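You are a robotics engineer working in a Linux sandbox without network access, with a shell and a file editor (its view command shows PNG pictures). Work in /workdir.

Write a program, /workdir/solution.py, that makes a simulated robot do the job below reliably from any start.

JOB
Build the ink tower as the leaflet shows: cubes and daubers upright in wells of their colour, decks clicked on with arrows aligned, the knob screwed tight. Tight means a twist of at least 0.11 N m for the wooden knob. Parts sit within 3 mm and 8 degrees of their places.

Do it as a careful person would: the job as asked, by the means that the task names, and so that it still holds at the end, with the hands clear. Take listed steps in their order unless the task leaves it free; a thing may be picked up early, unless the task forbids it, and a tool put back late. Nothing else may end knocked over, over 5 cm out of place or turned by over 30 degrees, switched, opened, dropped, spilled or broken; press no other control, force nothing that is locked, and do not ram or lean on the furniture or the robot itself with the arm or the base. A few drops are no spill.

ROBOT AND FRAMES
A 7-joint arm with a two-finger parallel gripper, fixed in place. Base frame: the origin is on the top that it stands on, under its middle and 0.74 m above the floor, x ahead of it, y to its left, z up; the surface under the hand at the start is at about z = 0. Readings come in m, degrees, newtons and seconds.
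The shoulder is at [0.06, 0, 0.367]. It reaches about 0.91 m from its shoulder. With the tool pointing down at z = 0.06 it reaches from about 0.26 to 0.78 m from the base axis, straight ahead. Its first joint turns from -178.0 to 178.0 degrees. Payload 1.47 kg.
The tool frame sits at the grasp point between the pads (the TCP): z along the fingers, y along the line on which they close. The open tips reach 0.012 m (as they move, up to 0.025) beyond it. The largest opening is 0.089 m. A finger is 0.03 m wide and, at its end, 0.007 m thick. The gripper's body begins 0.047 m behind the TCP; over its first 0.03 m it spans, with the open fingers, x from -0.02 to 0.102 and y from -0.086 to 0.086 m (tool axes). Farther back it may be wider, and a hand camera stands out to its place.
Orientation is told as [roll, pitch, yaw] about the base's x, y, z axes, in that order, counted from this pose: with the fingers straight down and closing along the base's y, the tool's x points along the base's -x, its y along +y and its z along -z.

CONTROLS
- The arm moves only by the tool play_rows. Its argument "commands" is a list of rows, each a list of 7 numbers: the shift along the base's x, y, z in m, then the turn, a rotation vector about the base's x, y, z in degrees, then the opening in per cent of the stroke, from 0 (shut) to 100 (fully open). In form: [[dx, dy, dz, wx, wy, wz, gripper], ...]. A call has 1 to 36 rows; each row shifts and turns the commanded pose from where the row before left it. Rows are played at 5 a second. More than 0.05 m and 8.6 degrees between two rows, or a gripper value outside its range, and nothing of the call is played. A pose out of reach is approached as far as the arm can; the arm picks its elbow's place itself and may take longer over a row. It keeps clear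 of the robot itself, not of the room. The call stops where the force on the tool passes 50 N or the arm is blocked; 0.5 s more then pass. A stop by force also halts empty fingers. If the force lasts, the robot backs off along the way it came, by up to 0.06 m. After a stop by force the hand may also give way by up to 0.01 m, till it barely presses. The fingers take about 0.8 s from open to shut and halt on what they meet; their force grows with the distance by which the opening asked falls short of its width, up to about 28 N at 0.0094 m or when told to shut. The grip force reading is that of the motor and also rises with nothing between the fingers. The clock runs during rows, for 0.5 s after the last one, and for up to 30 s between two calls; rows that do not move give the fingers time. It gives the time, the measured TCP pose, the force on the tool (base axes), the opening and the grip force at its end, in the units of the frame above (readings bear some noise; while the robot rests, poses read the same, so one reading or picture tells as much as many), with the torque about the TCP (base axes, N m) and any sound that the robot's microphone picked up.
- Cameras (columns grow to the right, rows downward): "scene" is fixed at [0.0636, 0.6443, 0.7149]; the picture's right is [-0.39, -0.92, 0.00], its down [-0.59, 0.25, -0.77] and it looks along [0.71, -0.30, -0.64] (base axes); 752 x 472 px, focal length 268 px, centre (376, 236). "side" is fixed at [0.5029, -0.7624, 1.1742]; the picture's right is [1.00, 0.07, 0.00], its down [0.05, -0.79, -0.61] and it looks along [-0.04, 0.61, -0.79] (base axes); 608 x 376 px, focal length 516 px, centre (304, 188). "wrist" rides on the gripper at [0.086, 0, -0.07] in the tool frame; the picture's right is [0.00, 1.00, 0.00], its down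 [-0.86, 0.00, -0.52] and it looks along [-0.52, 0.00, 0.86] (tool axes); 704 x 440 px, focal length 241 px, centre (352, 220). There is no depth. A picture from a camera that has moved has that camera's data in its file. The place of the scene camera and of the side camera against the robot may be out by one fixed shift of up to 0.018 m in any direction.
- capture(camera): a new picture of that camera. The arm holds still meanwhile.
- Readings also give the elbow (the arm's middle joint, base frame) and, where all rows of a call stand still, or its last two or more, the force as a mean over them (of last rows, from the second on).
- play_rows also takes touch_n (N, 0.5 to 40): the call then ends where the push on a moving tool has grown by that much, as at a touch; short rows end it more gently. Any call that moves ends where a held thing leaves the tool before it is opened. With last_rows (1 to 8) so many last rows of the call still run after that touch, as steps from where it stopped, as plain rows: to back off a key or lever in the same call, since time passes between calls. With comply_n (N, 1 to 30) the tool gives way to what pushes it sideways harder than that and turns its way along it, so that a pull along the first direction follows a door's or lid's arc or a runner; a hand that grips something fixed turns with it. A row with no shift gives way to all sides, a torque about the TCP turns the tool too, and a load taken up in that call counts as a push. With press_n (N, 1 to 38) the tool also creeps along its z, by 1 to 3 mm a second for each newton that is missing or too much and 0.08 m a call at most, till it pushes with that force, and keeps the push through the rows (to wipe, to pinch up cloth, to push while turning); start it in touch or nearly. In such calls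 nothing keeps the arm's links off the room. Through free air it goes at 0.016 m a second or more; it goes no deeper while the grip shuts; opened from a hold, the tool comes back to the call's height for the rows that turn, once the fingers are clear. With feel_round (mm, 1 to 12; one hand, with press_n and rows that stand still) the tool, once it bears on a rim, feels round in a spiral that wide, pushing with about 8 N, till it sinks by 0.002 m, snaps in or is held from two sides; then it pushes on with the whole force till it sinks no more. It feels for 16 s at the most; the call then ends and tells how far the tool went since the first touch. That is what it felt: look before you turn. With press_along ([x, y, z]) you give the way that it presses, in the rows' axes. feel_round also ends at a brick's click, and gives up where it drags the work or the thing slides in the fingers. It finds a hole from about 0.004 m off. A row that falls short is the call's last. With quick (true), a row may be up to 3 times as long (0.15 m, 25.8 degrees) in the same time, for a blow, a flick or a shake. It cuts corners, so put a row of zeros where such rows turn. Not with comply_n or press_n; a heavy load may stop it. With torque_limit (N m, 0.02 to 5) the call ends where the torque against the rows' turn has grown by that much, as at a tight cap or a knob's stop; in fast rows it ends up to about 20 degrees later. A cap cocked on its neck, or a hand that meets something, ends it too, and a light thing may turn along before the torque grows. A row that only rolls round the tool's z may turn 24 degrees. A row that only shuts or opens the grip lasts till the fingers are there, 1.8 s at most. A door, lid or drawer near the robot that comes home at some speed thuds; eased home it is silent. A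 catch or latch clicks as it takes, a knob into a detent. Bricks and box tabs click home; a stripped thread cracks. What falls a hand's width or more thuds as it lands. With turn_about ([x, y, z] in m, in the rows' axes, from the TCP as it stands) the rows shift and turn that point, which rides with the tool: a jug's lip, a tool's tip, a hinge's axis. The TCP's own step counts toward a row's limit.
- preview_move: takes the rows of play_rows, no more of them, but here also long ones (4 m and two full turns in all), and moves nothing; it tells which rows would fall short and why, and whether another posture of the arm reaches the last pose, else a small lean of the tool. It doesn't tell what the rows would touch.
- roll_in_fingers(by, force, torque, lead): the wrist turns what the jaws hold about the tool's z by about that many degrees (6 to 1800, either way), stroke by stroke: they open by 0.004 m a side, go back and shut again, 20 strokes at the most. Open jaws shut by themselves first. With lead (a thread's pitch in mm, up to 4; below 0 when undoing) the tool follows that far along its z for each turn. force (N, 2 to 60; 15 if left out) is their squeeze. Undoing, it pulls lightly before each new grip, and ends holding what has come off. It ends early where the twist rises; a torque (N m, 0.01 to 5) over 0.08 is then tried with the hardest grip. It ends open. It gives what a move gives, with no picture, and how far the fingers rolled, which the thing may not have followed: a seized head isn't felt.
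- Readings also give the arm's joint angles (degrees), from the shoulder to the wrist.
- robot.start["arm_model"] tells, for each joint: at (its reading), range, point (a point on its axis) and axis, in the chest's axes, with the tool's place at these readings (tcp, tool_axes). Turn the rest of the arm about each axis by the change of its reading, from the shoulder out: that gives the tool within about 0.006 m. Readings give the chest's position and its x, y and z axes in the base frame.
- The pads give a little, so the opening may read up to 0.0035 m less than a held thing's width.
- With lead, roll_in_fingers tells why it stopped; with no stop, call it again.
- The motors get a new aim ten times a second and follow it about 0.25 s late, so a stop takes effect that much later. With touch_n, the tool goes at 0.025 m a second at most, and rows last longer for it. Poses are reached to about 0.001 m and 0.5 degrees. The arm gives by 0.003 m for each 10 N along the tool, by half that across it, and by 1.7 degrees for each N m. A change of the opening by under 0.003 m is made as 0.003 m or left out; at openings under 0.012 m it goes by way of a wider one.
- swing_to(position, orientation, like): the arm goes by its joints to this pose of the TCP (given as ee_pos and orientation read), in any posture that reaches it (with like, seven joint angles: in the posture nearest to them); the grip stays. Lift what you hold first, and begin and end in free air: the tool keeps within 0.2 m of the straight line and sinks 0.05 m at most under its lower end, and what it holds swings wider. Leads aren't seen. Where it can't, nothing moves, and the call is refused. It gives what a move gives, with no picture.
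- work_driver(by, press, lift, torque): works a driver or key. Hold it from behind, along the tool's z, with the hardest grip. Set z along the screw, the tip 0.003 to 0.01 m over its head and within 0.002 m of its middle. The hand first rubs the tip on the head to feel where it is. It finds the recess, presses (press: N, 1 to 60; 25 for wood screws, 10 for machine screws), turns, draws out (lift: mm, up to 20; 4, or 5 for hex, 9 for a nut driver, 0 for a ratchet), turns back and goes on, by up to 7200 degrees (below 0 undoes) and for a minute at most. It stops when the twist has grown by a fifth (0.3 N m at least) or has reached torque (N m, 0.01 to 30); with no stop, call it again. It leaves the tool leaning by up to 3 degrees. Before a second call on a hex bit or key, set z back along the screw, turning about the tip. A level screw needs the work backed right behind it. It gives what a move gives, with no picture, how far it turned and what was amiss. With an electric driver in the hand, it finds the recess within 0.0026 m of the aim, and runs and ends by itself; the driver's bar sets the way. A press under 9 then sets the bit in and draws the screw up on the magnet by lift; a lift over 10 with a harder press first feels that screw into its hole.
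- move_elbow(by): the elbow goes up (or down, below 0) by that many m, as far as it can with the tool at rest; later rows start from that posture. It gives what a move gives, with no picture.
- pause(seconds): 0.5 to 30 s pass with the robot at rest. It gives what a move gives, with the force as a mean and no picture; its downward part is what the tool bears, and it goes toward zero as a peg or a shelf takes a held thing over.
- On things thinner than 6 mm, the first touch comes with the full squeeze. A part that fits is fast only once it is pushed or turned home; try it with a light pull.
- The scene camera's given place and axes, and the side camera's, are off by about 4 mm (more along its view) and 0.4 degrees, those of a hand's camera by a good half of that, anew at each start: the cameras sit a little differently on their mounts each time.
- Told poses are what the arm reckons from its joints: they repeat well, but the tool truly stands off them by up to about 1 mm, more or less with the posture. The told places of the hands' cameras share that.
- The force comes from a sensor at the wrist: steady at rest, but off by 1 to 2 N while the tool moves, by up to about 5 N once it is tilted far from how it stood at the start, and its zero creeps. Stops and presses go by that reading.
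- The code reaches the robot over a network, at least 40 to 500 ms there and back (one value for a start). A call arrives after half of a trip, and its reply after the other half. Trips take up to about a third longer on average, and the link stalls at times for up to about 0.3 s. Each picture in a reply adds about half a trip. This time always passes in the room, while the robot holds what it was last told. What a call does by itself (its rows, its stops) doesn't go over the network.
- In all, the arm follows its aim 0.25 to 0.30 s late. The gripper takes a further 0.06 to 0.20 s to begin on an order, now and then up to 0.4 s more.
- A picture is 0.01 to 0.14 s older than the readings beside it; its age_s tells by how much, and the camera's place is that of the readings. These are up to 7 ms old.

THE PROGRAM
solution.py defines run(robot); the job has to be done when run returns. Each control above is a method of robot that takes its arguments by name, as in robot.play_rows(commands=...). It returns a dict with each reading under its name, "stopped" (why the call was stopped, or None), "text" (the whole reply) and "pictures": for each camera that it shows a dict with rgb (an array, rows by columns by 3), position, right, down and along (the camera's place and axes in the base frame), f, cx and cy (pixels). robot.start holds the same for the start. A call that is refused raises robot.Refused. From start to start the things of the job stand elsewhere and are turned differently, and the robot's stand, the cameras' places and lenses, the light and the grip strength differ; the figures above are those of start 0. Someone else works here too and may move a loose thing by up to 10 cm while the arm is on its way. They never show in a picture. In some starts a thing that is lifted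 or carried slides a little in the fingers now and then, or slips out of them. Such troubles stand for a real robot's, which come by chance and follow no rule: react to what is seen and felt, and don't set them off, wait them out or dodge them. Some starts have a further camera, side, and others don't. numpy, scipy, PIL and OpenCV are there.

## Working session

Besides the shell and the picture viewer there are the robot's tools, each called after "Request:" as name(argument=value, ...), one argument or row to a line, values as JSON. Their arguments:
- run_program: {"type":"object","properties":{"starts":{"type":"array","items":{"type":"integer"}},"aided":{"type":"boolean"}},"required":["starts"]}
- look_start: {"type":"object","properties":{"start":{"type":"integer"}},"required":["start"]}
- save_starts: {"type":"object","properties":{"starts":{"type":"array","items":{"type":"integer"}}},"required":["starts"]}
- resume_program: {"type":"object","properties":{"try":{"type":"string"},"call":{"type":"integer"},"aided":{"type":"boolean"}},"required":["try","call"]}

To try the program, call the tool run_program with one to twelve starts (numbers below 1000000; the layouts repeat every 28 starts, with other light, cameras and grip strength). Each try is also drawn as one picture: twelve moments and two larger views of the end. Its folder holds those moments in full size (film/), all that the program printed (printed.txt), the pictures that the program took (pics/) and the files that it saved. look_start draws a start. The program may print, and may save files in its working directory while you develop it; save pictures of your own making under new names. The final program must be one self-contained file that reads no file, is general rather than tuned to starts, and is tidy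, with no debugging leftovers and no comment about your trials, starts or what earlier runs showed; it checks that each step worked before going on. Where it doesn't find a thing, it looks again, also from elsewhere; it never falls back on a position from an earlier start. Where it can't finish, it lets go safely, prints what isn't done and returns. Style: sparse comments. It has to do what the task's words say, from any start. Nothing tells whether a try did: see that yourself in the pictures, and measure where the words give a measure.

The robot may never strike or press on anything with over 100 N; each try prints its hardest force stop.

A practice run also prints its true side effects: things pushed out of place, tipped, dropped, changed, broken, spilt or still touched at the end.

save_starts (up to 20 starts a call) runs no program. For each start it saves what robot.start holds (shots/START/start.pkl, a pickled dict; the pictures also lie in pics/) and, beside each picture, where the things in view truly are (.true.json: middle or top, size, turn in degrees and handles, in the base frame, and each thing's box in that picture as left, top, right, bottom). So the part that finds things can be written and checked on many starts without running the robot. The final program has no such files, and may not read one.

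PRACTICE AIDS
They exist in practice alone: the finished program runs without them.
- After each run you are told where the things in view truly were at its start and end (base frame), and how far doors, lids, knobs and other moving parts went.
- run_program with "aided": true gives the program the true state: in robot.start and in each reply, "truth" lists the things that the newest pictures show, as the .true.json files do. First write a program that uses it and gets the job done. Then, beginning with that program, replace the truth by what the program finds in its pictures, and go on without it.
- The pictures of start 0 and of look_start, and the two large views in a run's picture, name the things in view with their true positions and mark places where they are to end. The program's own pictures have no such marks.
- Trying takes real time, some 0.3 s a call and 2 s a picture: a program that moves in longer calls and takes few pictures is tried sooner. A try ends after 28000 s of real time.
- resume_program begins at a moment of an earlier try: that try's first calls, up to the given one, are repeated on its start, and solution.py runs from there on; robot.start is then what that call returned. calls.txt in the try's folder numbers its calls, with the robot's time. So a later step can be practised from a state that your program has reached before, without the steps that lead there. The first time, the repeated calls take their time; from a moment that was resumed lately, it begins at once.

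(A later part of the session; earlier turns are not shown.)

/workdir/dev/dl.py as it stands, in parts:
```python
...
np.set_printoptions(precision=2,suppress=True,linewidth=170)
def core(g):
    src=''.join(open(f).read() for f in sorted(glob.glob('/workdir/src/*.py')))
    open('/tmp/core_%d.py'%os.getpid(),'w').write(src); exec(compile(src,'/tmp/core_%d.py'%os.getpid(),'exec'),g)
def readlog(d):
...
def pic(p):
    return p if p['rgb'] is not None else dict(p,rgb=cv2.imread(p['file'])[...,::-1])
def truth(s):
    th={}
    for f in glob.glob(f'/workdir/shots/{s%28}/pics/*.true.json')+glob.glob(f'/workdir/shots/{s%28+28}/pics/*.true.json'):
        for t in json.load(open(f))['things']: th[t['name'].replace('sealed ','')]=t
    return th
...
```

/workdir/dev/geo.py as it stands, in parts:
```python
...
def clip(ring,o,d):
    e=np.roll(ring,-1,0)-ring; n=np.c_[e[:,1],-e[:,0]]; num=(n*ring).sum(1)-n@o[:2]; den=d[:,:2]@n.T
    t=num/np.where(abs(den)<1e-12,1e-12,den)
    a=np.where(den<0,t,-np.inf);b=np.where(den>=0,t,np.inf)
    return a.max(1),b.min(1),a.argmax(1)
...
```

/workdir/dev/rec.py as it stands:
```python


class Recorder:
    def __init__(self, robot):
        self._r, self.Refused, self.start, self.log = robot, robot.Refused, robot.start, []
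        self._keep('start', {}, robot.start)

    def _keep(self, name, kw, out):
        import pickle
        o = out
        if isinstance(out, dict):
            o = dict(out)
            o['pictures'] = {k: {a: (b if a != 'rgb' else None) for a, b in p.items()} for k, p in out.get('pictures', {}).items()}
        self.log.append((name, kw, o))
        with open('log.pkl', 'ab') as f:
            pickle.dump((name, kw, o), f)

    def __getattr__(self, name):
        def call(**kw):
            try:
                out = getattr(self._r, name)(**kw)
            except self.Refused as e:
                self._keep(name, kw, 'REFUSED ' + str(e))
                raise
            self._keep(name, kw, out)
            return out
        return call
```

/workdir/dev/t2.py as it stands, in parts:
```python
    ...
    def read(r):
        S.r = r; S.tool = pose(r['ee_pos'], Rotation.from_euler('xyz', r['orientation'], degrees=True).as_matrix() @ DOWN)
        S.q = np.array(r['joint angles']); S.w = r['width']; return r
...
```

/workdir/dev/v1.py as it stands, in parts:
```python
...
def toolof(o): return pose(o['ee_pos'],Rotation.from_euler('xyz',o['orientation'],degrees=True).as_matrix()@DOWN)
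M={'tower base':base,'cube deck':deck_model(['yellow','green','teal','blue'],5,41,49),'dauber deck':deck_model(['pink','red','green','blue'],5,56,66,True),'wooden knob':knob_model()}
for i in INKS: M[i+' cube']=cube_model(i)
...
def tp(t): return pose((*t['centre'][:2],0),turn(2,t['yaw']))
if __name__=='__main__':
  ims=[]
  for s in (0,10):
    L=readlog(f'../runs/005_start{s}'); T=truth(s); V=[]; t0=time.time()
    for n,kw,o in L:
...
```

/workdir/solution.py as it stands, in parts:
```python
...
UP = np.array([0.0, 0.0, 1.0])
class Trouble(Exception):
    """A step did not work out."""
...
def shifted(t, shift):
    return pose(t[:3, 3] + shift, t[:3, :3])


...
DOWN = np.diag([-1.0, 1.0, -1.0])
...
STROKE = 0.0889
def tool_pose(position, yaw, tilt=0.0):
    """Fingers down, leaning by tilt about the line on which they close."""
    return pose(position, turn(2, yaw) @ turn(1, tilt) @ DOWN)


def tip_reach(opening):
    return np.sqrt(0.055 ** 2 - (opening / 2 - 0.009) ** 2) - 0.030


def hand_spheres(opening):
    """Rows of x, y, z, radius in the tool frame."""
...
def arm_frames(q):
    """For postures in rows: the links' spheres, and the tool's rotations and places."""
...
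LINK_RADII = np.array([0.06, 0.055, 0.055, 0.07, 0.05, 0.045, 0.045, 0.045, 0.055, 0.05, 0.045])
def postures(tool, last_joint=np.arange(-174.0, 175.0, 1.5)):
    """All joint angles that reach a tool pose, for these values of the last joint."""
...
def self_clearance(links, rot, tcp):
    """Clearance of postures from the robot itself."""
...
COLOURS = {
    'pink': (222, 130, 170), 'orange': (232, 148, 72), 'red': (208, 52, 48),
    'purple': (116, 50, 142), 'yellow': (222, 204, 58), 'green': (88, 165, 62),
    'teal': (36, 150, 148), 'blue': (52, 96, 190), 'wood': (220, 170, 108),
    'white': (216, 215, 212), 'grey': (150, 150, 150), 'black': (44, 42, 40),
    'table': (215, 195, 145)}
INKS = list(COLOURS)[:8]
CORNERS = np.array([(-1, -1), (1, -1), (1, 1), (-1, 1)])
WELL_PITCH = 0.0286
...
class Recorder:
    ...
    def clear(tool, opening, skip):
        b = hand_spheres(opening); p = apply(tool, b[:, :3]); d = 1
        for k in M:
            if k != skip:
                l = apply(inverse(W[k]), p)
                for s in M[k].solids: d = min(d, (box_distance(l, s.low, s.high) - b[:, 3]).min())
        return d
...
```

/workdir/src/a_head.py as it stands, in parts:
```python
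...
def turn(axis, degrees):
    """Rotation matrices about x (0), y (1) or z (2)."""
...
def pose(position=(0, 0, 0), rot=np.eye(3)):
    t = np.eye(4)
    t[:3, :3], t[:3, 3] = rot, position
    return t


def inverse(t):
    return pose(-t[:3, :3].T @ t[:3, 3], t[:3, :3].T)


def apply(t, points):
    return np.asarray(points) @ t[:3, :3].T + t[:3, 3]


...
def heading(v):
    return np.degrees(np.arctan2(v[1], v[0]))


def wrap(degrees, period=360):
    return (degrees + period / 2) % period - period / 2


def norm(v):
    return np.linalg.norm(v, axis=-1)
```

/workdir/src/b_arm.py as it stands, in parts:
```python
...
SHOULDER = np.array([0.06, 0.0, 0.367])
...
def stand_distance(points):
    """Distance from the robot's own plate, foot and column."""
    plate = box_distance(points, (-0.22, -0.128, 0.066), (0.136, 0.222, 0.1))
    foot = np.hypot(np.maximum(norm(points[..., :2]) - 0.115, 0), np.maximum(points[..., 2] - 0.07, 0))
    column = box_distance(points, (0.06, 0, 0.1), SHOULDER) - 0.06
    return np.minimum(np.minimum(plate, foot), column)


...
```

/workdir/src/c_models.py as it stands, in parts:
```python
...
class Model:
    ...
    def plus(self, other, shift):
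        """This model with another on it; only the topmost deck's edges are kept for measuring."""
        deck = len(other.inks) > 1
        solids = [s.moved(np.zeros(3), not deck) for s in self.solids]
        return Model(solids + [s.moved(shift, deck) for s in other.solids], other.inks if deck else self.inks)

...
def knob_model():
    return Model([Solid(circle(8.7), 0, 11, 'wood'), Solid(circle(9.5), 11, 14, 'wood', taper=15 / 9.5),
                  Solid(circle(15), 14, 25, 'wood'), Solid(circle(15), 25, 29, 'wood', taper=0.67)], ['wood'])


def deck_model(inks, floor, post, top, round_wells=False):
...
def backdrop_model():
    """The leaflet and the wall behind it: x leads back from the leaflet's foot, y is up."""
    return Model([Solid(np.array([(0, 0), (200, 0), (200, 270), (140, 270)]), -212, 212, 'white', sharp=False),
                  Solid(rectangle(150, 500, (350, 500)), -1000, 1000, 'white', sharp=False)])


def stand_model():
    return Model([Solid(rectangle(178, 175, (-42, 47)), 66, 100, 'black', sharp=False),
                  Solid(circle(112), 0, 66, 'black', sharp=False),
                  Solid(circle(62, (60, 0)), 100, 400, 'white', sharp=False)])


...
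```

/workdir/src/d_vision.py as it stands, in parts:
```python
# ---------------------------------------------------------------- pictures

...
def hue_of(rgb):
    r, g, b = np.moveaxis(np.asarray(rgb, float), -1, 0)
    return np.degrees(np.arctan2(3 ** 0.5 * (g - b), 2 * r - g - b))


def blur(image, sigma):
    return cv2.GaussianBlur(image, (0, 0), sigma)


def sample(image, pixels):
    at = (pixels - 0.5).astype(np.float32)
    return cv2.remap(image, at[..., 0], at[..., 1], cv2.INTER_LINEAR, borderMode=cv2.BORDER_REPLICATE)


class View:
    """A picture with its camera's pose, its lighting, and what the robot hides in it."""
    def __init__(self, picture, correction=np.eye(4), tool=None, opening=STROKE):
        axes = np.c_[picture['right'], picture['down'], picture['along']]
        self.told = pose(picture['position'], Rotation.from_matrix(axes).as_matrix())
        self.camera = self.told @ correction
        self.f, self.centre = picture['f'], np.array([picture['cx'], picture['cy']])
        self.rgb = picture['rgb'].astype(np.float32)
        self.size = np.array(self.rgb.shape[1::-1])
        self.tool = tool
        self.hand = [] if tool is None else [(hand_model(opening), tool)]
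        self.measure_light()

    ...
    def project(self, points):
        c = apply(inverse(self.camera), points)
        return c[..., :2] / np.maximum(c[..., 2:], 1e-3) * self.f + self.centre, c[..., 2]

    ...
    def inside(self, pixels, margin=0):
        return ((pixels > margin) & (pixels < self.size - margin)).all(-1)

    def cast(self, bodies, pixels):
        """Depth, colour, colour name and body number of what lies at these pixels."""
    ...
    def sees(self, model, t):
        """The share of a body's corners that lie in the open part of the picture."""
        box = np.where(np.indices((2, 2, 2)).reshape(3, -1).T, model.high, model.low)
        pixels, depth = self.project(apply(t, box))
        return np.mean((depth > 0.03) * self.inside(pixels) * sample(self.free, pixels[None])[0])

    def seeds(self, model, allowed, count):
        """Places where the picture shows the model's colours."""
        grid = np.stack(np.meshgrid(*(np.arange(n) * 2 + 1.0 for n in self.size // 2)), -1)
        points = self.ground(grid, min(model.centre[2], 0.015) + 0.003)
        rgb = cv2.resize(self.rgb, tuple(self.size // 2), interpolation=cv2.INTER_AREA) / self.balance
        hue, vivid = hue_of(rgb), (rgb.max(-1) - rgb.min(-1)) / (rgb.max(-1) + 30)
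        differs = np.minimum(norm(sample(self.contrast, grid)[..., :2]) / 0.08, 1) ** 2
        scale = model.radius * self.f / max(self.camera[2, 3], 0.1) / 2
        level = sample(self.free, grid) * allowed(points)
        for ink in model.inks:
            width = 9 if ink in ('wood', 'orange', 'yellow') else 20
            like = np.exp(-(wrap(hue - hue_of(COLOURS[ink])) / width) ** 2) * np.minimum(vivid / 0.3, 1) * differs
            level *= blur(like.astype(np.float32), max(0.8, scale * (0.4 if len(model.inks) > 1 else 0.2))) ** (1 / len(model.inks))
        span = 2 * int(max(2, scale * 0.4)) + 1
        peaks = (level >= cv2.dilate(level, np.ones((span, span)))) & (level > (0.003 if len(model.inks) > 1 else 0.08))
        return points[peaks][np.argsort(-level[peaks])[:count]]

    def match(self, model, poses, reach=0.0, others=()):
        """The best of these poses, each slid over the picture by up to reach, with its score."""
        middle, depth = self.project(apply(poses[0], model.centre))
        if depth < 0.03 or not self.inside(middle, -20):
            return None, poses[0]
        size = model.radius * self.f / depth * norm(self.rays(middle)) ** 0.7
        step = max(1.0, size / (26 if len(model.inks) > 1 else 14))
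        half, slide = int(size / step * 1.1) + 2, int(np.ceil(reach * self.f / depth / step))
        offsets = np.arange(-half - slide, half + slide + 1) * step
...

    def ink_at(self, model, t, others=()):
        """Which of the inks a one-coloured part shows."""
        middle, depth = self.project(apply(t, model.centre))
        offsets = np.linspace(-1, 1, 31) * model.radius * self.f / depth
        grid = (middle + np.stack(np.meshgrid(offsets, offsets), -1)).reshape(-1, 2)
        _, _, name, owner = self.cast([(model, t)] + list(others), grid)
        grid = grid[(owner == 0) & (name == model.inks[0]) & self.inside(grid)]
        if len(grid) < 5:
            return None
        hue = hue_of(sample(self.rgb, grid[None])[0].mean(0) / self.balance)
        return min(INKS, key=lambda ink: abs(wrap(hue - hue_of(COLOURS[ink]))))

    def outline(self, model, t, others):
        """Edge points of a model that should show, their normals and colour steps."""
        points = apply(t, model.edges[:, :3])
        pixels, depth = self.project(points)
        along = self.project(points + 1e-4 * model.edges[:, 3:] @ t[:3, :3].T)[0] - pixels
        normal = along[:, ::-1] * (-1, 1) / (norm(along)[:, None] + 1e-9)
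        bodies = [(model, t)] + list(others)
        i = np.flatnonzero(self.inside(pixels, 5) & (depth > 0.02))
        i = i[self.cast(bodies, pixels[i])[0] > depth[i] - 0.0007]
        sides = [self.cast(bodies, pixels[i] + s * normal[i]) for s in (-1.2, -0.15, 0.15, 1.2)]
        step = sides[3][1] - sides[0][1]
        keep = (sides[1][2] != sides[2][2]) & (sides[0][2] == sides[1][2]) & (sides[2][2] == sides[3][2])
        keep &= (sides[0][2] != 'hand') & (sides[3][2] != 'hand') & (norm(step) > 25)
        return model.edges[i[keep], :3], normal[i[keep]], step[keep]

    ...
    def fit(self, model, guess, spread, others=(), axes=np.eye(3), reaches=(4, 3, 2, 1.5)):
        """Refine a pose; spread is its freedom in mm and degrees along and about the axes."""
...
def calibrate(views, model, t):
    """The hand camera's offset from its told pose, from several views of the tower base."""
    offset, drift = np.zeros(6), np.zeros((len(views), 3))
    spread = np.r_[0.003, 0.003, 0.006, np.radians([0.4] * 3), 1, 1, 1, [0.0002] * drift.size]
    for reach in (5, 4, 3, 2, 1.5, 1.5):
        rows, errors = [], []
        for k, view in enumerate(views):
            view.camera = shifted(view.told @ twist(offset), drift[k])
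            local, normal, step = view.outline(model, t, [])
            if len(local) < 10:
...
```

View /workdir/m.png

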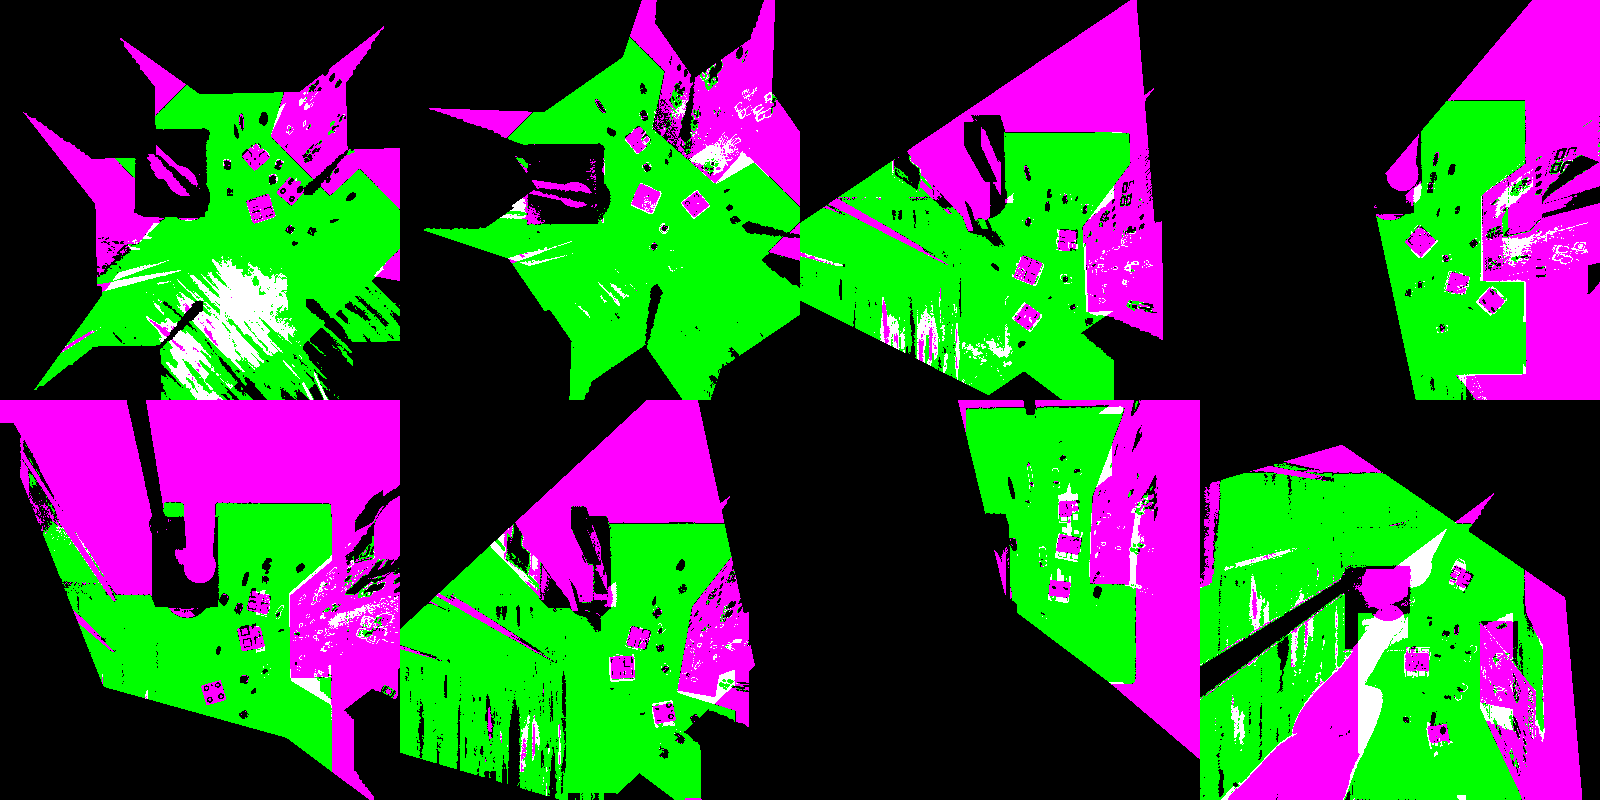

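```bash
cd /workdir; python - <<'E'
s=open('src/d_vision.py').read()
a=s.index('    def seeds(self'); b=s.index('    def match(self')
s=s[:a]+'''    def seeds(self, model, others, count):
        """Places on the table where the picture shows the model's colours."""
        grid = np.stack(np.meshgrid(*(np.arange(n) * 2 + 1.0 for n in self.size // 2)), -1)
        rgb = cv2.resize(self.rgb, tuple(self.size // 2), interpolation=cv2.INTER_AREA) / self.balance
        hue, vivid = hue_of(rgb), (rgb.max(-1) - rgb.min(-1)) / (rgb.max(-1) + 30)
        differs = np.minimum(norm(sample(self.contrast, grid)[..., :2]) / 0.07, 1) ** 2
        deck = len(model.inks) > 1
        height = model.solids[-1].high[2] if deck else 0.017
        scale = model.radius * self.f / max(self.camera[2, 3] - height, 0.1) / 2
        points = self.ground(grid, height)
        level = sample(self.free, grid) * (norm(points[..., :2] - SHOULDER[:2]) < 1)
        for ink in model.inks:
            width = 10 if ink in ('wood', 'orange', 'yellow') else 22
            like = np.exp(-(wrap(hue - hue_of(COLOURS[ink])) / width) ** 2) * np.minimum(vivid / 0.25, 1) * differs
            level *= blur(np.float32(like), max(0.8, scale * (0.4 if deck else 0.2))) ** (1 / len(model.inks))
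        span = 2 * int(max(2, scale * 0.4)) + 1
        peaks = (level >= cv2.dilate(level, np.ones((span, span)))) & (level > (0.003 if deck else 0.08))
        order = np.argsort(-level[peaks])
        unclaimed = self.cast(others, grid[peaks][order])[3] < 0
        return points[peaks][order][unclaimed][:count]

    def paleness(self, points):
        """1 where the picture is white at these points, -1 where it shows bare table."""
        pixels, depth = self.project(points)
        seen = (depth > 0.05) * self.inside(pixels, 2) * (sample(self.free, pixels) > 0.99)
        rgb, contrast = sample(self.rgb, pixels) / self.balance, sample(self.contrast, pixels)
        white = (rgb.min(-1) > 0.86 * rgb.max(-1)) & (contrast[..., 2] > -0.08)
        return seen * np.where(white, 1.0, -1.0 * (norm(contrast[..., :2]) < 0.03))

'''+s[b:]
a=s.index('    def ink_at(self'); b=s.index('    def outline(self')
s=s[:a]+'''    def ink_at(self, model, t, others, choices):
        """Which of these inks a one-coloured part shows."""
        middle, depth = self.project(apply(t, model.centre))
        offsets = np.linspace(-1, 1, 31) * model.radius * self.f / depth
        grid = (middle + np.stack(np.meshgrid(offsets, offsets), -1)).reshape(-1, 2)
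        _, _, name, owner = self.cast([(model, t)] + list(others), grid)
        grid = grid[(owner == 0) & (name == model.inks[0]) & self.inside(grid)]
        if len(grid) < 5:
            return None
        rgb = sample(self.rgb, grid[None])[0] / self.balance
        apart = norm(chroma(rgb) - chroma(COLOURS['table']))
        seen = rgb[apart >= np.median(apart)].mean(0)
        return min(choices, key=lambda ink: abs(wrap(hue_of(seen) - hue_of(COLOURS[ink]))) / 80
                   + abs(norm(chroma(seen)) - norm(chroma(COLOURS[ink]))))

'''+s[b:]
s=s.replace('''def blur(image''','''def chroma(rgb):
    return (rgb - np.mean(rgb, -1, keepdims=True)) / (np.max(rgb, -1, keepdims=True) + 5)


def blur(image''')
s=s.replace("        self.tool = tool\n","")
open('src/d_vision.py','w').write(s)
E
cat > src/e_scene.py <<'E'
# ---------------------------------------------------------------- the things on the table

# width: between the fingers; tips: the fingertips' height in an upright grip; lowest: that of a
# leaning finger's corner; depth: how far the part sinks into its place; repeat: its symmetry in degrees.
Kind = namedtuple('Kind', 'name width tips lowest depth repeat inks')
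CUBE = Kind('cube', 0.032, 0.0085, 0.003, 0.006, 90, INKS)
DAUBER = Kind('dauber', 0.0177, 0.013, 0.003, 0.009, 0, ['pink', 'red', 'green', 'blue'])
KNOB = Kind('knob', 0.03, 0.012, 0.003, 0.01, 0, ['wood'])
DECK = Kind('deck', 0.018, 0.02, 0.015, 0.008, 360, None)


class Part:
    """A part, its pose if known, and the place in the tower where it belongs."""

    def __init__(self, name, kind, model, place=None):
        self.name, self.kind, self.model, self.place = name, kind, model, place
        self.pose = None
        self.last_seen = None

    def resting(self, point, lean, yaw):
        """The pose on the table at a point: upright (0), on its side (90) or on its head (180)."""
        rot = turn(2, yaw) @ turn(1, lean)
        middle = rot @ self.model.centre
        height = -(self.model.edges[:, :3] @ rot[2]).min() if lean else 0.0
        return pose((point[0] - middle[0], point[1] - middle[1], height), rot)

    def yaws(self, lean):
        return np.arange(0, 360 if lean == 90 else self.kind.repeat or 1, 15)

    def lean(self):
        return np.degrees(np.arccos(np.clip(self.pose[2, 2], -1, 1)))

    def middle(self):
        return apply(self.pose, self.model.centre)

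    def spheres(self):
        """Rows of x, y, z, radius that stand in for the part while it is carried."""
        low, high = self.model.low, self.model.high
        counts = (np.ceil((high - low)[:2] / 0.03) + 1).astype(int)
        return np.array([(x, y, 0.003, 0.003) for x in np.linspace(low[0] + 0.003, high[0] - 0.003, counts[0])
                         for y in np.linspace(low[1] + 0.003, high[1] - 0.003, counts[1])])


def tower_parts():
    """The base, and the other parts in the leaflet's order."""
    base = Part('tower base', DECK, deck_model(['pink', 'orange', 'red', 'purple'], 15, 51, 59))
    middle = Part('cube deck', DECK, deck_model(['yellow', 'green', 'teal', 'blue'], 5, 41, 49), UP * 0.051)
    top = Part('dauber deck', DECK._replace(tips=0.028), deck_model(DAUBER.inks, 5, 56, 66, True), UP * 0.092)
    knob = Part('knob', KNOB, knob_model(), UP * 0.148)
    parts = []
    for level, floor, kind, model, above in ((base, 0.015, CUBE, cube_model, middle), (middle, 0.056, CUBE, cube_model, top),
                                             (top, 0.097, DAUBER, dauber_model, knob)):
        parts += [Part(f'{ink} {kind.name}', kind, model(ink), np.r_[corner * WELL_PITCH, floor])
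                  for ink, corner in zip(level.model.inks, CORNERS)] + [above]
    return base, parts


def find_leaflet(views):
    """The pose of the backdrop: a white board whose foot and sides border on bare table."""
    cell = 0.005
    grid = SHOULDER * (1, 1, 0) + np.stack([*np.meshgrid(*[np.arange(-1, 1, cell)] * 2), np.zeros((400, 400))], -1)
    ground, raised = (np.float32(np.clip(sum(v.paleness(grid + UP * z) for v in views), -1, 1)) for z in (0, 0.03))
    near = np.stack(np.meshgrid(*[np.arange(-56, 57) * cell] * 2), -1)
    best = -np.inf, None
    for yaw in np.arange(0, 360, 2.0):
        back, side = np.moveaxis(near @ turn(2, yaw)[:2, :2], -1, 0)
        foot = np.sign(back) * (abs(back) < 0.025) * (abs(side) < 0.21)
        ends = np.sign(0.21 - abs(side)) * (abs(back - 0.016) < 0.015) * (abs(abs(side) - 0.21) < 0.05)
        score = sum(cv2.filter2D(layer, -1, np.float32(kernel / abs(kernel).sum()))
                    for layer, kernel in ((ground, foot), (raised, ends)))
        score[grid[..., :2] @ turn(2, yaw)[:2, 0] < 0.15] = -np.inf
        at = np.unravel_index(score.argmax(), score.shape)
        if score[at] > best[0]:
            best = score[at], pose(grid[at], turn(2, yaw) @ turn(0, 90))
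    return best[1]


class Scene:
    """What is known to stand where."""

    def __init__(self):
        self.tower, self.loose = tower_parts()
        self.stand = stand_model(), np.eye(4)
        self.backdrop = []

    def bodies(self, *skip):
        return [(p.model, p.pose) for p in [self.tower] + self.loose
                if p.pose is not None and p not in skip] + self.backdrop

    def occluders(self, *skip):
        return self.bodies(*skip) + [self.stand]

    def missing(self):
        return [p for p in [self.tower] + self.loose if p.pose is None]

    def distance(self, points, *skip):
        """How far these points are from the known things, up to 0.1 m."""
        nearest = np.full(points.shape[:-1], 0.1)
        for model, t in self.bodies(*skip):
            near = norm(points - apply(t, model.centre)) < model.radius + 0.1
            if near.any():
                nearest[near] = np.minimum(nearest[near], model.distance(apply(inverse(t), points[near])))
        return nearest

    def build_in(self, part):
        self.loose.remove(part)
        self.tower.model = self.tower.model.plus(part.model, part.place)

    def identify(self, part, view, poses, reach):
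        """The best pose of a part near these, its likeness, and the share of its edges that show."""
        model, others = part.model, self.occluders(part)
        score, t = view.match(model, poses, reach, others)
        if score is None or score < 0.3:
            return t, score, 0.0
        if part.kind.name == 'deck' and len(poses) > 1:
            t = view.match(model, [t @ pose(rot=turn(2, yaw)) for yaw in (-5, 0, 5)], 0.005, others)[1]
        free_yaw = part.kind.repeat or abs(t[2, 2]) < 0.5
        t, share = view.fit(model, t, (5, 5, 0, 0, 0, 8 if free_yaw else 0), others, reaches=(3, 2, 1.5))
        score = view.match(model, [t], 0, others)[0]
        if part.kind.inks and view.ink_at(model, t, others, part.kind.inks) != model.inks[0]:
            return t, 0.0, 0.0
        return t, score, share

    def vacant(self, part, t):
        """Whether a part could be there, given the other things."""
        middle = apply(t, part.model.centre) * (1, 1, 0) + UP * 0.004
        radius = min(part.model.high[0], 0.045) - 0.005
        return self.distance(middle[None], part)[0] > radius and stand_distance(middle) > radius

    def candidates(self, part, views, leans):
        """Rated poses of a part, the rating being its likeness in the two best views."""
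        deck, found, tried = part.kind.name == 'deck', [], []
        others = self.occluders(part)
        seeds = [(view, point) for view in views for point in view.seeds(part.model, others, 2 if deck else 4)]
        for view, point in sorted(seeds, key=lambda seed: norm(seed[0].camera[:3, 3] - seed[1])):
            if any(norm(point[:2] - p) < part.model.high[0] + 0.005 for p in tried):
                continue
            for lean in (0,) if deck else leans:
                poses = [part.resting(point, lean, yaw) for yaw in part.yaws(lean)]
                t, score, share = self.identify(part, view, poses, 0.03 if deck else 0.015)
                if score is None or score < 0.55 or not self.vacant(part, t):
                    continue
                tried.append(apply(t, part.model.centre)[:2])
                scores = [v.match(part.model, [t], 0.008, others)[0] for v in views
                          if v is not view and v.sees(part.model, t) > 0.7]
                second = max([s for s in scores if s is not None], default=score - 0.05)
                found.append(((score + second) / 2 + 0.15 * (share - 0.6), part, t))
        return found

    def find(self, parts, views, leans=(0,)):
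        """Search whole pictures for parts, the large ones first; tells which were found."""
        found = []
        for kinds in (['deck'], ['cube'], ['dauber', 'knob']):
            rated = [c for p in parts if p.kind.name in kinds for c in self.candidates(p, views, leans)]
            for rating, part, t in sorted(rated, key=lambda c: -c[0]):
                if rating > (0.68 if kinds == ['deck'] else 0.7) and part not in found and self.vacant(part, t):
                    part.pose = part.last_seen = t
                    found.append(part)
        return found

    def confirm(self, part, view):
        """Refine a part's pose: True if it shows there, False if it doesn't, None if out of sight."""
        if view.sees(part.model, part.pose) < 0.45:
            return None
        t, score, share = self.identify(part, view, [part.pose], 0.008)
        if score is None:
            return None
        if score + 0.4 * share < 0.82:
            return False
        part.pose = part.last_seen = t
        return True

    def update(self, view, around, *skip):
        """Check the things near a point, and find those that are no longer where they were."""
        near = [p for p in [self.tower] + self.loose
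                if p.pose is not None and p not in skip and norm(p.pose[:2, 3] - around[:2]) < 0.2]
        doubtful = [p for p in near if self.confirm(p, view) is False]
        self.find(doubtful + self.missing(), [view])


E
cd dev; cat > v4.py <<'E'
from v1 import *
def views(run,C=None):
    L=readlog('../runs/'+run); V=[]; last=None
    for n,kw,o in L:
        if isinstance(o,dict) and 'ee_pos' in o: last=o
        if n in('capture','start'): V.append(View(pic(o['pictures']['wrist']),tool=toolof(last),opening=last['width']))
    return V
def report(sc,T):
    out=[]
    for p in [sc.tower]+sc.loose:
        g=T.get(p.name if p.name!='knob' else 'wooden knob')
        if p.pose is None: out.append('MISS '+p.name)
        elif g and norm(p.pose[:2,3]-g['centre'][:2])>.012: out.append('WRONG %s %s'%(p.name,p.pose[:2,3]))
    return out
if __name__=='__main__':
  for s in (0,10):
    V=views(f'005_start{s}')[:5]; sc=Scene(); t0=time.time()
    t=find_leaflet(V); sc.backdrop=[(backdrop_model(),t)]; print(t[:3,3],heading(t[:3,0]),time.time()-t0)
    old=sc.candidates
    def c(p,v,l):
        r=old(p,v,l); g=truth(s)[p.name if p.name!='knob' else 'wooden knob']['centre']
        print('  ',p.name,[('%.2f'%a+('*' if norm(t[:2,3]-g[:2])<.012 else '')) for a,_,t in r]); return r
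    sc.candidates=c
    sc.find(sc.missing(),V); print(report(sc,truth(s)),time.time()-t0)
E
export OMP_NUM_THREADS=1 OPENBLAS_NUM_THREADS=1; python v4.py
```

```text
[0.56 0.17 0.  ] 44.0 4.787723779678345
   tower base ['0.88*']
   cube deck ['0.93*']
   dauber deck ['0.95*', '0.48']
   pink cube ['0.54', '0.85*']
   orange cube ['0.81*', '0.48', '0.51']
   red cube ['0.68', '0.97*']
   purple cube ['0.99*']
   yellow cube ['0.82*']
   green cube ['0.96*', '0.61']
   teal cube ['0.99*']
   blue cube ['0.98*', '0.58']
   pink dauber ['0.98*']
   red dauber ['0.97*']
   green dauber ['0.97*']
   blue dauber ['0.96*']
   knob ['0.57', '0.55', '0.55', '0.66', '0.93*', '0.61', '0.54', '0.54', '0.57', '0.46', '0.71', '0.48']
[] 29.139186143875122
[0.48 0.22 0.  ] 48.00000000000001 4.834585428237915
   tower base ['0.91*']
   cube deck ['0.46', '0.92*']
   dauber deck ['0.95*', '0.50', '0.52']
   pink cube ['0.52', '0.82*']
   orange cube ['0.54', '0.51', '0.75*', '0.62', '0.71', '0.36', '0.33']
   red cube ['0.64']
   purple cube ['0.90*']
   yellow cube ['0.76*']
   green cube ['0.93*', '0.55']
   teal cube ['0.98*']
   blue cube ['1.01*', '0.61']
   pink dauber ['0.96*']
   red dauber ['0.99*']
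   green dauber ['0.90*']
   blue dauber ['0.87*']
   knob ['0.93*', '0.49', '0.59', '0.67', '0.32', '0.53']
['MISS red cube'] 33.573867082595825
```

```bash
cd /workdir; cat > src/f_motion.py <<'E'
# ---------------------------------------------------------------- planning

# A way to stand at a part: the tool's pose there, the pose it comes from, and the posture for that.
Stance = namedtuple('Stance', 'cost tool hover posture')


def best_posture(tool, like=None, pull=0.1):
    """The cost of the most natural posture for a tool pose, and that posture."""
    q = postures(tool)
    if not len(q):
        return np.inf, None
    clearance = self_clearance(*arm_frames(q))
    cost = abs(q[:, 2]) + 0.3 * abs(q[:, 4]) + 0.5 * abs(wrap(q[:, 0] - heading(tool[:3, 3] - SHOULDER)))
    cost += 4 * np.maximum(q[:, 3] - 172, 0) + 4 * np.maximum(48 - q[:, 3], 0) + np.maximum(abs(q[:, 6]) - 155, 0)
    cost += np.where(clearance < 0.008, np.inf, 3000 * np.maximum(0.03 - clearance, 0))
    change = 0 if like is None else pull * abs(q - like).sum(1)
    k = (cost + change).argmin()
    return cost[k], q[k]


def pose_of(q):
    _, rot, tcp = arm_frames(q[None])
    return pose(tcp[0], rot[0])


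def above(point, height, yaw, tilt=0.0, reach=(0.3, 0.6)):
    """A tool pose over a point, drawn into the ring that the arm reaches with ease."""
    out = (point - SHOULDER) * (1, 1, 0)
    return tool_pose(SHOULDER * (1, 1, 0) + out * np.clip(norm(out), *reach) / norm(out) + UP * height, yaw, tilt)


def attitude(tool):
    """The yaw and tilt of a tool pose."""
    yaw = heading(tool[:3, 1]) - 90
    along = turn(2, -yaw) @ tool[:3, 2]
    return yaw, np.degrees(np.arctan2(-along[0], -along[2]))


def spheres_at(links_rot_tcp, balls):
    _, rot, tcp = links_rot_tcp
    return tcp[:, None] + np.einsum('nij,kj->nki', rot, balls[:, :3])


class Planner:
    """Finds stances and ways that keep clear of the things in a scene."""

    def __init__(self, scene):
        self.scene = scene
        self.failed = []

    def crowding(self, tool, balls, *skip):
        """The cost of having the hand there; inf if it would touch something."""
        points, radii = apply(tool, balls[:, :3]), balls[:, 3]
        body = radii > 0.008
        gap = self.scene.distance(points, *skip) - radii
        gap = np.minimum(gap, np.where(body, points[:, 2] - radii, 1))
        stand = (stand_distance(points) - radii).min()
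        if (gap < np.where(body, 0.003, 0.001)).any() or stand < 0.018:
            return np.inf
        tight = np.maximum(1 - gap / np.where(body, 0.018, 0.007), 0) ** 2
        return (tight * np.where(body, 200, 25)).sum() + 8000 * max(0.032 - stand, 0)

    def stance(self, part, tool, like, opening, load=np.zeros((0, 4))):
        """The best way in to a tool pose at a part, with a load's spheres on the way; None if there is none."""
        balls = np.vstack([hand_spheres(opening), hand_spheres(part.kind.width)])
        cost = self.crowding(tool, balls, part)
        effort, q = best_posture(tool, like) if cost < np.inf else (np.inf, None)
        if effort == np.inf:
            return None
        cost += effort + 0.08 * abs(q - like).sum() + 1.5 * abs(attitude(tool)[1])
        cost += 150 * sum(abs(tool - t).max() < 0.02 for t in self.failed)
        out = (tool[:3, 3] - SHOULDER) * (1, 1, 0)
        sideways = out / norm(out) * np.sign(0.45 - norm(out))
        ways = [UP * 0.09, UP * 0.085 + sideways * 0.03, -tool[:3, 2] * 0.09, UP * 0.06 + sideways * 0.06]
        best = None
        for k, way in enumerate(ways):
            hover = shifted(tool, way)
            effort, posture = best_posture(hover, q, 1.5)
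            if effort == np.inf or abs(posture - q)[[0, 2]].max() > 25:
                continue
            extra = max(self.crowding(shifted(tool, way * s), np.vstack([balls, load])[:None if s > 0.2 else len(balls)], part)
                        for s in (0.12, 0.3, 0.5, 0.75, 1))
            links = arm_frames(np.array([q, posture]))[0]
            if extra < np.inf and (self.scene.distance(links, part) - LINK_RADII).min() > 0.015:
                if best is None or cost + extra + effort / 2 + 15 * k < best.cost:
                    best = Stance(cost + extra + effort / 2 + 15 * k, tool, hover, posture)
                if extra + effort / 2 < 15:
                    break
        return best

    def passable(self, a, b, balls, *skip):
        """Whether the arm can go by its joints from one posture to another."""
        frames = arm_frames(np.linspace(a, b, int(abs(b - a).max() / 3) + 4))
        points = spheres_at(frames, balls)
        things = np.minimum((self.scene.distance(points, *skip) - balls[:, 3]).min(1),
                            (self.scene.distance(frames[0], *skip) - LINK_RADII).min(1))
        itself = np.minimum((stand_distance(points) - balls[:, 3]).min(1), self_clearance(*frames))
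        height = (points[..., 2] - balls[:, 3]).min(1)
        gone, left = (norm(points - points[k]).max(1) for k in (0, -1))
        return all((gap > np.minimum(np.minimum(gap[0] + slope * gone, gap[-1] + slope * left), wanted) - 0.004).all()
                   for gap, slope, wanted in ((things, 0.1, 0.028), (itself, 0, 0.03), (height, 0.1, 0.085)))

    def routes(self, start, goal, balls, *skip):
        """Clear chains of postures to a goal, the lowest first."""
        def raised(q, by):
            if not by:
                return q
            tool = pose_of(q)
            yaw, tilt = attitude(tool)
            ease = min(by / 0.2, 1)
            tool = above(tool[:3, 3], min(tool[2, 3] + by, 0.4), yaw, tilt * (1 - ease), (0.2 + 0.14 * ease, 0.8 - 0.3 * ease))
            effort, posture = best_posture(tool, q, 0.6)
            return posture if effort < np.inf and self.crowding(tool, balls, *skip) < np.inf else None

        rises = (0, 0.05, 0.1, 0.17, 0.25)
        outs, ins = ([raised(q, by) for by in rises] for q in (start, goal))
        for i, j in sorted(np.ndindex(5, 5), key=lambda ij: sum(ij) + 2 * np.count_nonzero(ij)):
            chain = [start] + [outs[i]] * (i > 0) + [ins[j]] * (j > 0) + [goal]
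            if all(q is not None for q in chain) and all(self.passable(a, b, balls, *skip) for a, b in zip(chain, chain[1:])):
                yield chain[1:]


# ---------------------------------------------------------------- the robot

class Arm:
    """The robot's readings, its moves and what it holds."""

    def __init__(self, robot, planner):
        self.robot, self.planner = robot, planner
        self.opening = STROKE
        self.held = self.grasp = None
        self.correction = np.eye(4)
        self.read(robot.start)
        self.aim = self.tool

    def read(self, reply):
        self.reply, self.width, self.q = reply, reply['width'], np.array(reply['joint angles'])
        self.tool = pose(reply['ee_pos'], Rotation.from_euler('xyz', reply['orientation'], degrees=True).as_matrix() @ DOWN)
        if reply['stopped']:
            self.aim = self.tool
        if self.held:
            part = self.held
            part.pose = part.last_seen = self.tool @ self.grasp
            if self.width < part.kind.width - 0.008:
                self.held = part.pose = None
                raise Trouble(f'the {part.name} slipped out of the fingers')

    def spheres(self):
        balls = hand_spheres(np.clip(self.width, 0.01, STROKE))
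        if self.held:
            load = self.held.spheres()
            balls = np.vstack([balls, np.c_[apply(self.grasp, load[:, :3]), load[:, 3]]])
        return balls

    def rows(self, goal, step):
        shift = goal[:3, 3] - self.aim[:3, 3]
        roll = Rotation.from_matrix(goal[:3, :3] @ self.aim[:3, :3].T).as_rotvec(degrees=True)
        count = int(np.clip(np.ceil(max(norm(shift) / step, norm(roll) / 8)), 1, 36))
        return [np.r_[shift / count, roll / count, min(100 * self.opening / STROKE, 100)].tolist()] * count

    def move(self, goal, step=0.025, **options):
        """Go straight to a pose; tells whether the move was stopped."""
        rows, self.aim = self.rows(goal, step), goal
        self.read(self.robot.play_rows(commands=rows, **options))
        LOG('      move', self.reply['ee_pos'], (self.tool[:3, 3] - goal[:3, 3]) * 1000, self.reply['ft_force'], options or '', (self.reply['stopped'] or '')[:70])  #D
        if not options and norm(self.tool[:3, 3] - goal[:3, 3]) > 0.005:
            self.aim = self.tool
            raise Trouble('the arm fell short of its aim')
        return bool(self.reply['stopped'])

    def stay(self, rows=1, **options):
        self.read(self.robot.play_rows(commands=self.rows(self.aim, 1) * rows, **options))
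        LOG('      stay', self.reply['ee_pos'], self.width, self.reply['ft_force'], self.reply.get('mean force'), options or '', (self.reply['stopped'] or '')[:70], self.reply.get('heard', ''))  #D
        if options:
            self.aim = self.tool

    def set_fingers(self, opening):
        self.opening = opening
        self.stay()

    def reaches(self, goal):
        return 'fall short' not in self.robot.preview_move(commands=self.rows(goal, 0.02))['text']

    def swing(self, goal):
        """Go by the joints to a posture, in pieces that stay near their straight lines."""
        tcp = arm_frames(np.linspace(self.q, goal, 11))[2]
        if norm(tcp - np.linspace(tcp[0], tcp[-1], 11)).max() > 0.15 or tcp[:, 2].min() < tcp[[0, -1], 2].min() - 0.035:
            self.swing((self.q + goal) / 2)
        tool = pose_of(goal)
        angles = Rotation.from_matrix(tool[:3, :3] @ DOWN).as_euler('xyz', degrees=True)
        reply = self.robot.swing_to(position=tool[:3, 3].tolist(), orientation=angles.tolist(), like=goal.tolist())
        self.aim = tool
        LOG('      swing', tool[:3, 3] * 1000, np.round(attitude(tool)), goal.round(), 'dq %.0f' % abs(reply['joint angles'] - goal).max(), reply['time'], (reply['stopped'] or '')[:90])  #D
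        self.read(reply)
        if reply['stopped']:
            raise Trouble('the arm was stopped on its way')

    def travel(self, goal):
        for _ in range(3):
            for chain in self.planner.routes(self.q, goal, self.spheres(), self.held):
                start = self.q
                try:
                    for q in chain:
                        self.swing(q)
                    return
                except self.robot.Refused:
                    LOG('      REFUSED', self.q.round(), q.round())  #D
                    if self.q is not start:
                        break
            else:
                break
        raise Trouble('there is no clear way')

    def look(self):
        picture = self.robot.capture(camera='wrist')['pictures']['wrist']
        return View(picture, self.correction, self.tool, np.clip(self.width, 0.002, STROKE))


E
cat > src/g_job.py <<'E'
# ---------------------------------------------------------------- the job

def spread_for(part):
    """The opening with which the fingers go round a part."""
    return part.kind.width + 0.014


def grips(part, t, tilts):
    """Tool poses that take a part at pose t, leaning by these tilts from its axis."""
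    kind = part.kind
    if t[2, 2] < -0.5:
        t = t @ pose(UP * part.model.high[2], turn(1, 180))
    fingers = hand_spheres(kind.width)
    for tilt in tilts:
        height = max(kind.tips, kind.lowest + 0.015 * np.sin(np.radians(abs(tilt))))
        for yaw in range(0, 360, 90 if kind.repeat else 30):
            tool = t @ tool_pose(UP * height, yaw, tilt) @ pose((0, 0, -tip_reach(kind.width)))
            if abs(tool[2, 1]) < 0.1 and tool[2, 2] < -0.5:
                lowest = (apply(tool, fingers[:, :3])[:, 2] - fingers[:, 3])[fingers[:, 3] < 0.008].min()
                yield shifted(tool, UP * max(0.0035 - lowest, 0))


def load_of(part, grasp):
    balls = part.spheres()
    return np.c_[apply(grasp, balls[:, :3]), balls[:, 3]]


class Builder:
    """Finds the parts and puts them together."""

    def __init__(self, robot):
        self.scene = Scene()
        self.planner = Planner(self.scene)
        self.arm = Arm(robot, self.planner)
        self.table = np.zeros((0, 2))

    # ---- looking

    def view_from(self, point, height, yaw):
        """A picture from over a point, from higher up if need be; None if the arm can't get there."""
        arm = self.arm
        for z in np.arange(height, 0.42, 0.04):
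            tool = above(point, z, yaw)
            effort, posture = best_posture(tool, arm.q)
            if effort < 150 and self.planner.crowding(shifted(tool, -UP * 0.012), arm.spheres(), arm.held) < 1:
                arm.travel(posture)
                return arm.look()
        return None

    def quarters(self, point):
        """Four yaws round the compass, from the side to which the wrist is turned."""
        return heading(point - SHOULDER) + np.array([48, 136, 224, 312])[::1 if self.arm.q[6] > 0 else -1]

    def survey(self):
        arm, scene = self.arm, self.scene
        views = [View(arm.robot.start['pictures']['wrist'], tool=arm.tool)]
        arm.move(shifted(arm.tool, UP * max(0.36 - arm.tool[2, 3], 0)))
        point = above(arm.tool[:3, 3], 0, 0, reach=(0.33, 0.38))[:3, 3]
        views += filter(None, [self.view_from(point, 0.36, yaw) for yaw in self.quarters(point)])
        scene.backdrop = [(backdrop_model(), find_leaflet(views))]
        scene.find(scene.missing(), views)
        LOG('survey', scene.backdrop[0][1][:2, 3], heading(scene.backdrop[0][1][:, 0]), [p.name for p in scene.missing()])  #D

    def calibrate(self):
        """Measure the hand camera's offset on the tower base."""
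        arm, scene, tower = self.arm, self.scene, self.scene.tower
        self.search(tower)
        views = []
        for yaw, height in zip(self.quarters(tower.pose[:3, 3]), (0.2, 0.11, 0.17, 0.11)):
            view = self.view_from(tower.pose[:3, 3], height, yaw)
            if view is None:
                continue
            before = tower.pose
            if not scene.confirm(tower, view, 0.02) or (views and norm(tower.pose[:3, 3] - before[:3, 3]) > 0.015):
                tower.pose = None
                scene.find([tower], [view])
                raise Trouble('the tower base is not where it was seen')
            views.append(view)
        if len(views) < 3:
            raise Trouble('the tower base cannot be seen from enough sides')
        arm.correction, tower.pose = calibrate(views, tower.model, tower.pose)
        shares = [view.fit(tower.model, tower.pose, (0.5, 0.5, 0.5, 0, 0, 0.2), reaches=(1.5,))[1] for view in views]
        LOG('calibrated', arm.correction[:3, 3] * 1000, tower.pose[:2, 3] * 1000, np.array(shares))  #D
        if min(shares) < 0.45:
            raise Trouble('the views of the tower base disagree')
        for part in scene.loose:
            if part.pose is not None:
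                scene.confirm(part, max(views, key=lambda v: v.sees(part.model, part.pose)), 0.015)
        scene.find(scene.missing(), views)

    def outlooks(self, part):
        """Points, heights and yaws from which to search for a part."""
        scene = self.scene
        known = [p.last_seen[:3, 3] for p in [scene.tower] + scene.loose if p.last_seen is not None]
        chosen = [self.arm.tool[:3, 3] if part.last_seen is None else part.last_seen[:3, 3]]
        known += [np.r_[xy, 0] for xy in self.table]
        for _ in range(min(len(known), 5)):
            chosen.append(max(known, key=lambda p: min(norm((p - c)[:2]) for c in chosen)))
        for point in chosen[part.last_seen is None:]:
            for yaw in self.quarters(point)[[0, 2, 3] if point is not chosen[0] else slice(None)]:
                yield point, 0.22, yaw

    def search(self, part):
        """Look round till a part is found, standing or fallen."""
        if part.pose is not None:
            return
        views = []
        for point, height, yaw in self.outlooks(part):
            view = self.view_from(point, height, yaw)
            if view is not None:
                views = views[-1:] + [view]
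                self.scene.find(self.scene.missing(), views)
                LOG('   search', part.name, [p.name for p in self.scene.missing()])  #D
                if part.pose is not None:
                    return
        raise Trouble(f'the {part.name} is nowhere to be seen')

    def measure_tower(self, view):
        """Refine the tower's pose; False if it doesn't show where it was."""
        scene, tower = self.scene, self.scene.tower
        others = scene.occluders(tower)
        t, share = view.fit(tower.model, tower.pose, (2, 2, 0.7, 0, 0, 2), others)
        if share < 0.6:
            guess = view.match(tower.model, [tower.pose @ pose(rot=turn(2, a)) for a in (0, -4, 4)], 0.015, others)[1]
            t, share = max((t, share), view.fit(tower.model, guess, (3, 3, 0.7, 0, 0, 3), others), key=lambda fit: fit[1])
        LOG('   tower', (t[:3, 3] - tower.pose[:3, 3]) * 1000, 'z %.2f yaw %.2f share %.2f' % (t[2, 3] * 1000, wrap(heading(t[:, 0]) - heading(tower.pose[:, 0])), share))  #D
        if share < 0.45:
            return False
        tower.pose = tower.last_seen = shifted(t, UP * (np.clip(t[2, 3], -0.002, 0.002) - t[2, 3]))
        return True

    # ---- choosing

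    def seats(self, part, grasp=None):
        """Stances that put a part into its place, the best first; a deck's grasp leaves only one."""
        t = self.scene.tower.pose @ pose(part.place)
        tools = [t @ inverse(grasp)] if part.kind.repeat == 360 and grasp is not None else grips(part, t, [0])
        found = [self.planner.stance(part, tool, self.arm.q, part.kind.width + 0.008) for tool in tools]
        found = [s._replace(cost=s.cost + 400 * (s.tool[:2, 0] @ (t - self.scene.tower.pose)[:2, 3]))
                 for s in found if s and norm((s.hover - s.tool)[:2, 3]) < 1e-6]
        return sorted(found, key=lambda s: s.cost)

    def picks(self, part, t, tilts):
        """Stances that take a part at pose t, the best first."""
        found = [self.planner.stance(part, tool, self.arm.q, spread_for(part), load_of(part, inverse(tool) @ t))
                 for tool in grips(part, t, tilts)]
        return sorted(filter(None, found), key=lambda s: s.cost)

    def direct_picks(self, part, t):
        """Upright grips after which a part can go straight into the tower."""
        picks = self.picks(part, t, [0])
        if part.kind.repeat != 360:
            return picks
        pairs = [(pick, self.seats(part, inverse(pick.tool) @ t)) for pick in picks]
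        return sorted((pick._replace(cost=pick.cost + seats[0].cost / 2) for pick, seats in pairs if seats), key=lambda s: s.cost)

    def choose_pick(self, part):
        """The stance in which to take a part, and whether it then has to be set down and taken anew."""
        upright = part.lean() < 45
        direct = self.direct_picks(part, part.pose) if upright else []
        if direct and direct[0].cost < 220:
            return direct[0], False
        tilts = (0, 15, -15, 25, -25, 35, -35, 45, -45, 52, -52) if upright else (35, -35, 45, -45, 55, -55)
        for pick in self.picks(part, part.pose, tilts)[:6]:
            if direct and direct[0].cost < pick.cost + 60:
                break
            if self.resting_place(part, pick.tool, inverse(pick.tool) @ part.pose, pick.posture):
                return pick, True
        if not direct:
            raise Trouble(f'there is no way to take the {part.name}')
        return direct[0], False

    def resting_place(self, part, taken, grasp, like):
        """A stance that sets a part down where it is easy to take; a fallen part is turned a quarter."""
        tilt = attitude(taken)[1]
        if (taken @ grasp)[2, 2] < 0.7:
            tilt -= 90 * np.sign(tilt)
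        hull = cv2.convexHull(np.float32(self.table))
        grid = np.stack(np.meshgrid(*[np.arange(-0.7, 0.7, 0.02)] * 2), -1).reshape(-1, 2)
        spots = np.array([(x, y, 0.004) for x, y in grid if cv2.pointPolygonTest(hull, (x, y), True) > -0.01])
        size = norm(part.model.high[:2])
        room = np.minimum(self.scene.distance(spots, part), self.scene.distance(spots, part, *self.scene.loose) - 0.02) - size
        cost = 0.1 * norm(spots - taken[:3, 3]) + np.maximum(abs(norm((spots - SHOULDER)[:, :2]) - 0.45) - 0.12, 0)
        order = np.argsort(cost - np.minimum(room, 0.06))
        tried = []
        for spot in spots[order][room[order] > 0.008]:
            if len(tried) == 8:
                break
            if any(norm(spot - other) < 0.05 for other in tried):
                continue
            tried.append(spot)
            found = []
            for yaw in range(0, 360, 30):
                t = tool_pose((0, 0, 0), yaw, tilt) @ grasp
                shift = (spot - apply(t, part.model.centre)) * (1, 1, 0) - UP * apply(t, part.model.edges[:, :3])[:, 2].min()
                found.append(self.planner.stance(part, tool_pose(shift, yaw, tilt), like, spread_for(part), load_of(part, grasp)))
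            for stance in sorted(filter(None, found), key=lambda s: s.cost)[:3]:
                t = stance.tool @ grasp
                if t[2, 2] < 0.7 or any(pick.cost < 220 for pick in self.direct_picks(part, t)):
                    return stance
        return None

    # ---- handling

    def go_to(self, stance):
        try:
            self.arm.travel(stance.posture)
        except Trouble:
            self.planner.failed.append(stance.tool)
            raise

    def pick(self, part):
        """Take a part up; tells whether it has to be set down and taken anew."""
        arm, scene = self.arm, self.scene
        stance, aside = self.choose_pick(part)
        for _ in range(4):
            LOG('   pick', part.name, 'cost %.0f' % stance.cost, np.round(attitude(stance.tool)), (stance.hover - stance.tool)[:3, 3] * 1000, 'aside' if aside else '')  #D
            self.go_to(stance)
            if arm.width < spread_for(part) + 0.02:
                arm.set_fingers(spread_for(part) + 0.025)
            view, before = arm.look(), part.pose
            if not scene.confirm(part, view):
                part.pose = None
            scene.update(view, before[:3, 3], part)
            if part.pose is None:
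                raise Trouble(f'the {part.name} is not where it was seen')
            tool = min(grips(part, part.pose, [attitude(inverse(pose(rot=before[:3, :3])) @ stance.tool)[1]]),
                       key=lambda t: abs(t - stance.tool).sum(), default=stance.tool) if before[2, 2] > -0.5 else \
                part.pose @ inverse(before) @ stance.tool
            LOG('   seen', (part.pose - before)[:3, 3] * 1000)  #D
            fresh = self.planner.stance(part, tool, arm.q, spread_for(part), load_of(part, inverse(tool) @ part.pose))
            if fresh and abs(tool - stance.tool)[:3, 3].max() < 0.015 and fresh.cost < stance.cost + 100:
                break
            stance, aside = self.choose_pick(part)
        else:
            raise Trouble(f'the {part.name} does not keep still')
        self.grip(part, tool, fresh.hover)
        return aside

    def grip(self, part, tool, hover):
        arm = self.arm
        arm.opening = spread_for(part)
        arm.move(shifted(tool, (hover - tool)[:3, 3] * 0.8))
        if not arm.reaches(tool):
            self.planner.failed.append(tool)
            raise Trouble(f'the arm cannot get at the {part.name} this way')
        arm.move(tool, 0.006, touch_n=7)
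        if norm((arm.tool - tool)[:3, 3]) > 0.003:
            self.planner.failed.append(tool)
            raise Trouble(f'the hand met something on its way to the {part.name}')
        arm.set_fingers(0)
        if abs(arm.width - part.kind.width) > 0.0025:
            raise Trouble(f'the fingers did not close properly on the {part.name}')
        grasp = inverse(tool) @ part.pose
        grasp[[0, 2], 3] = (inverse(arm.tool) @ part.pose)[[0, 2], 3]
        arm.held, arm.grasp, self.taken = part, grasp, tool
        arm.read(arm.reply)
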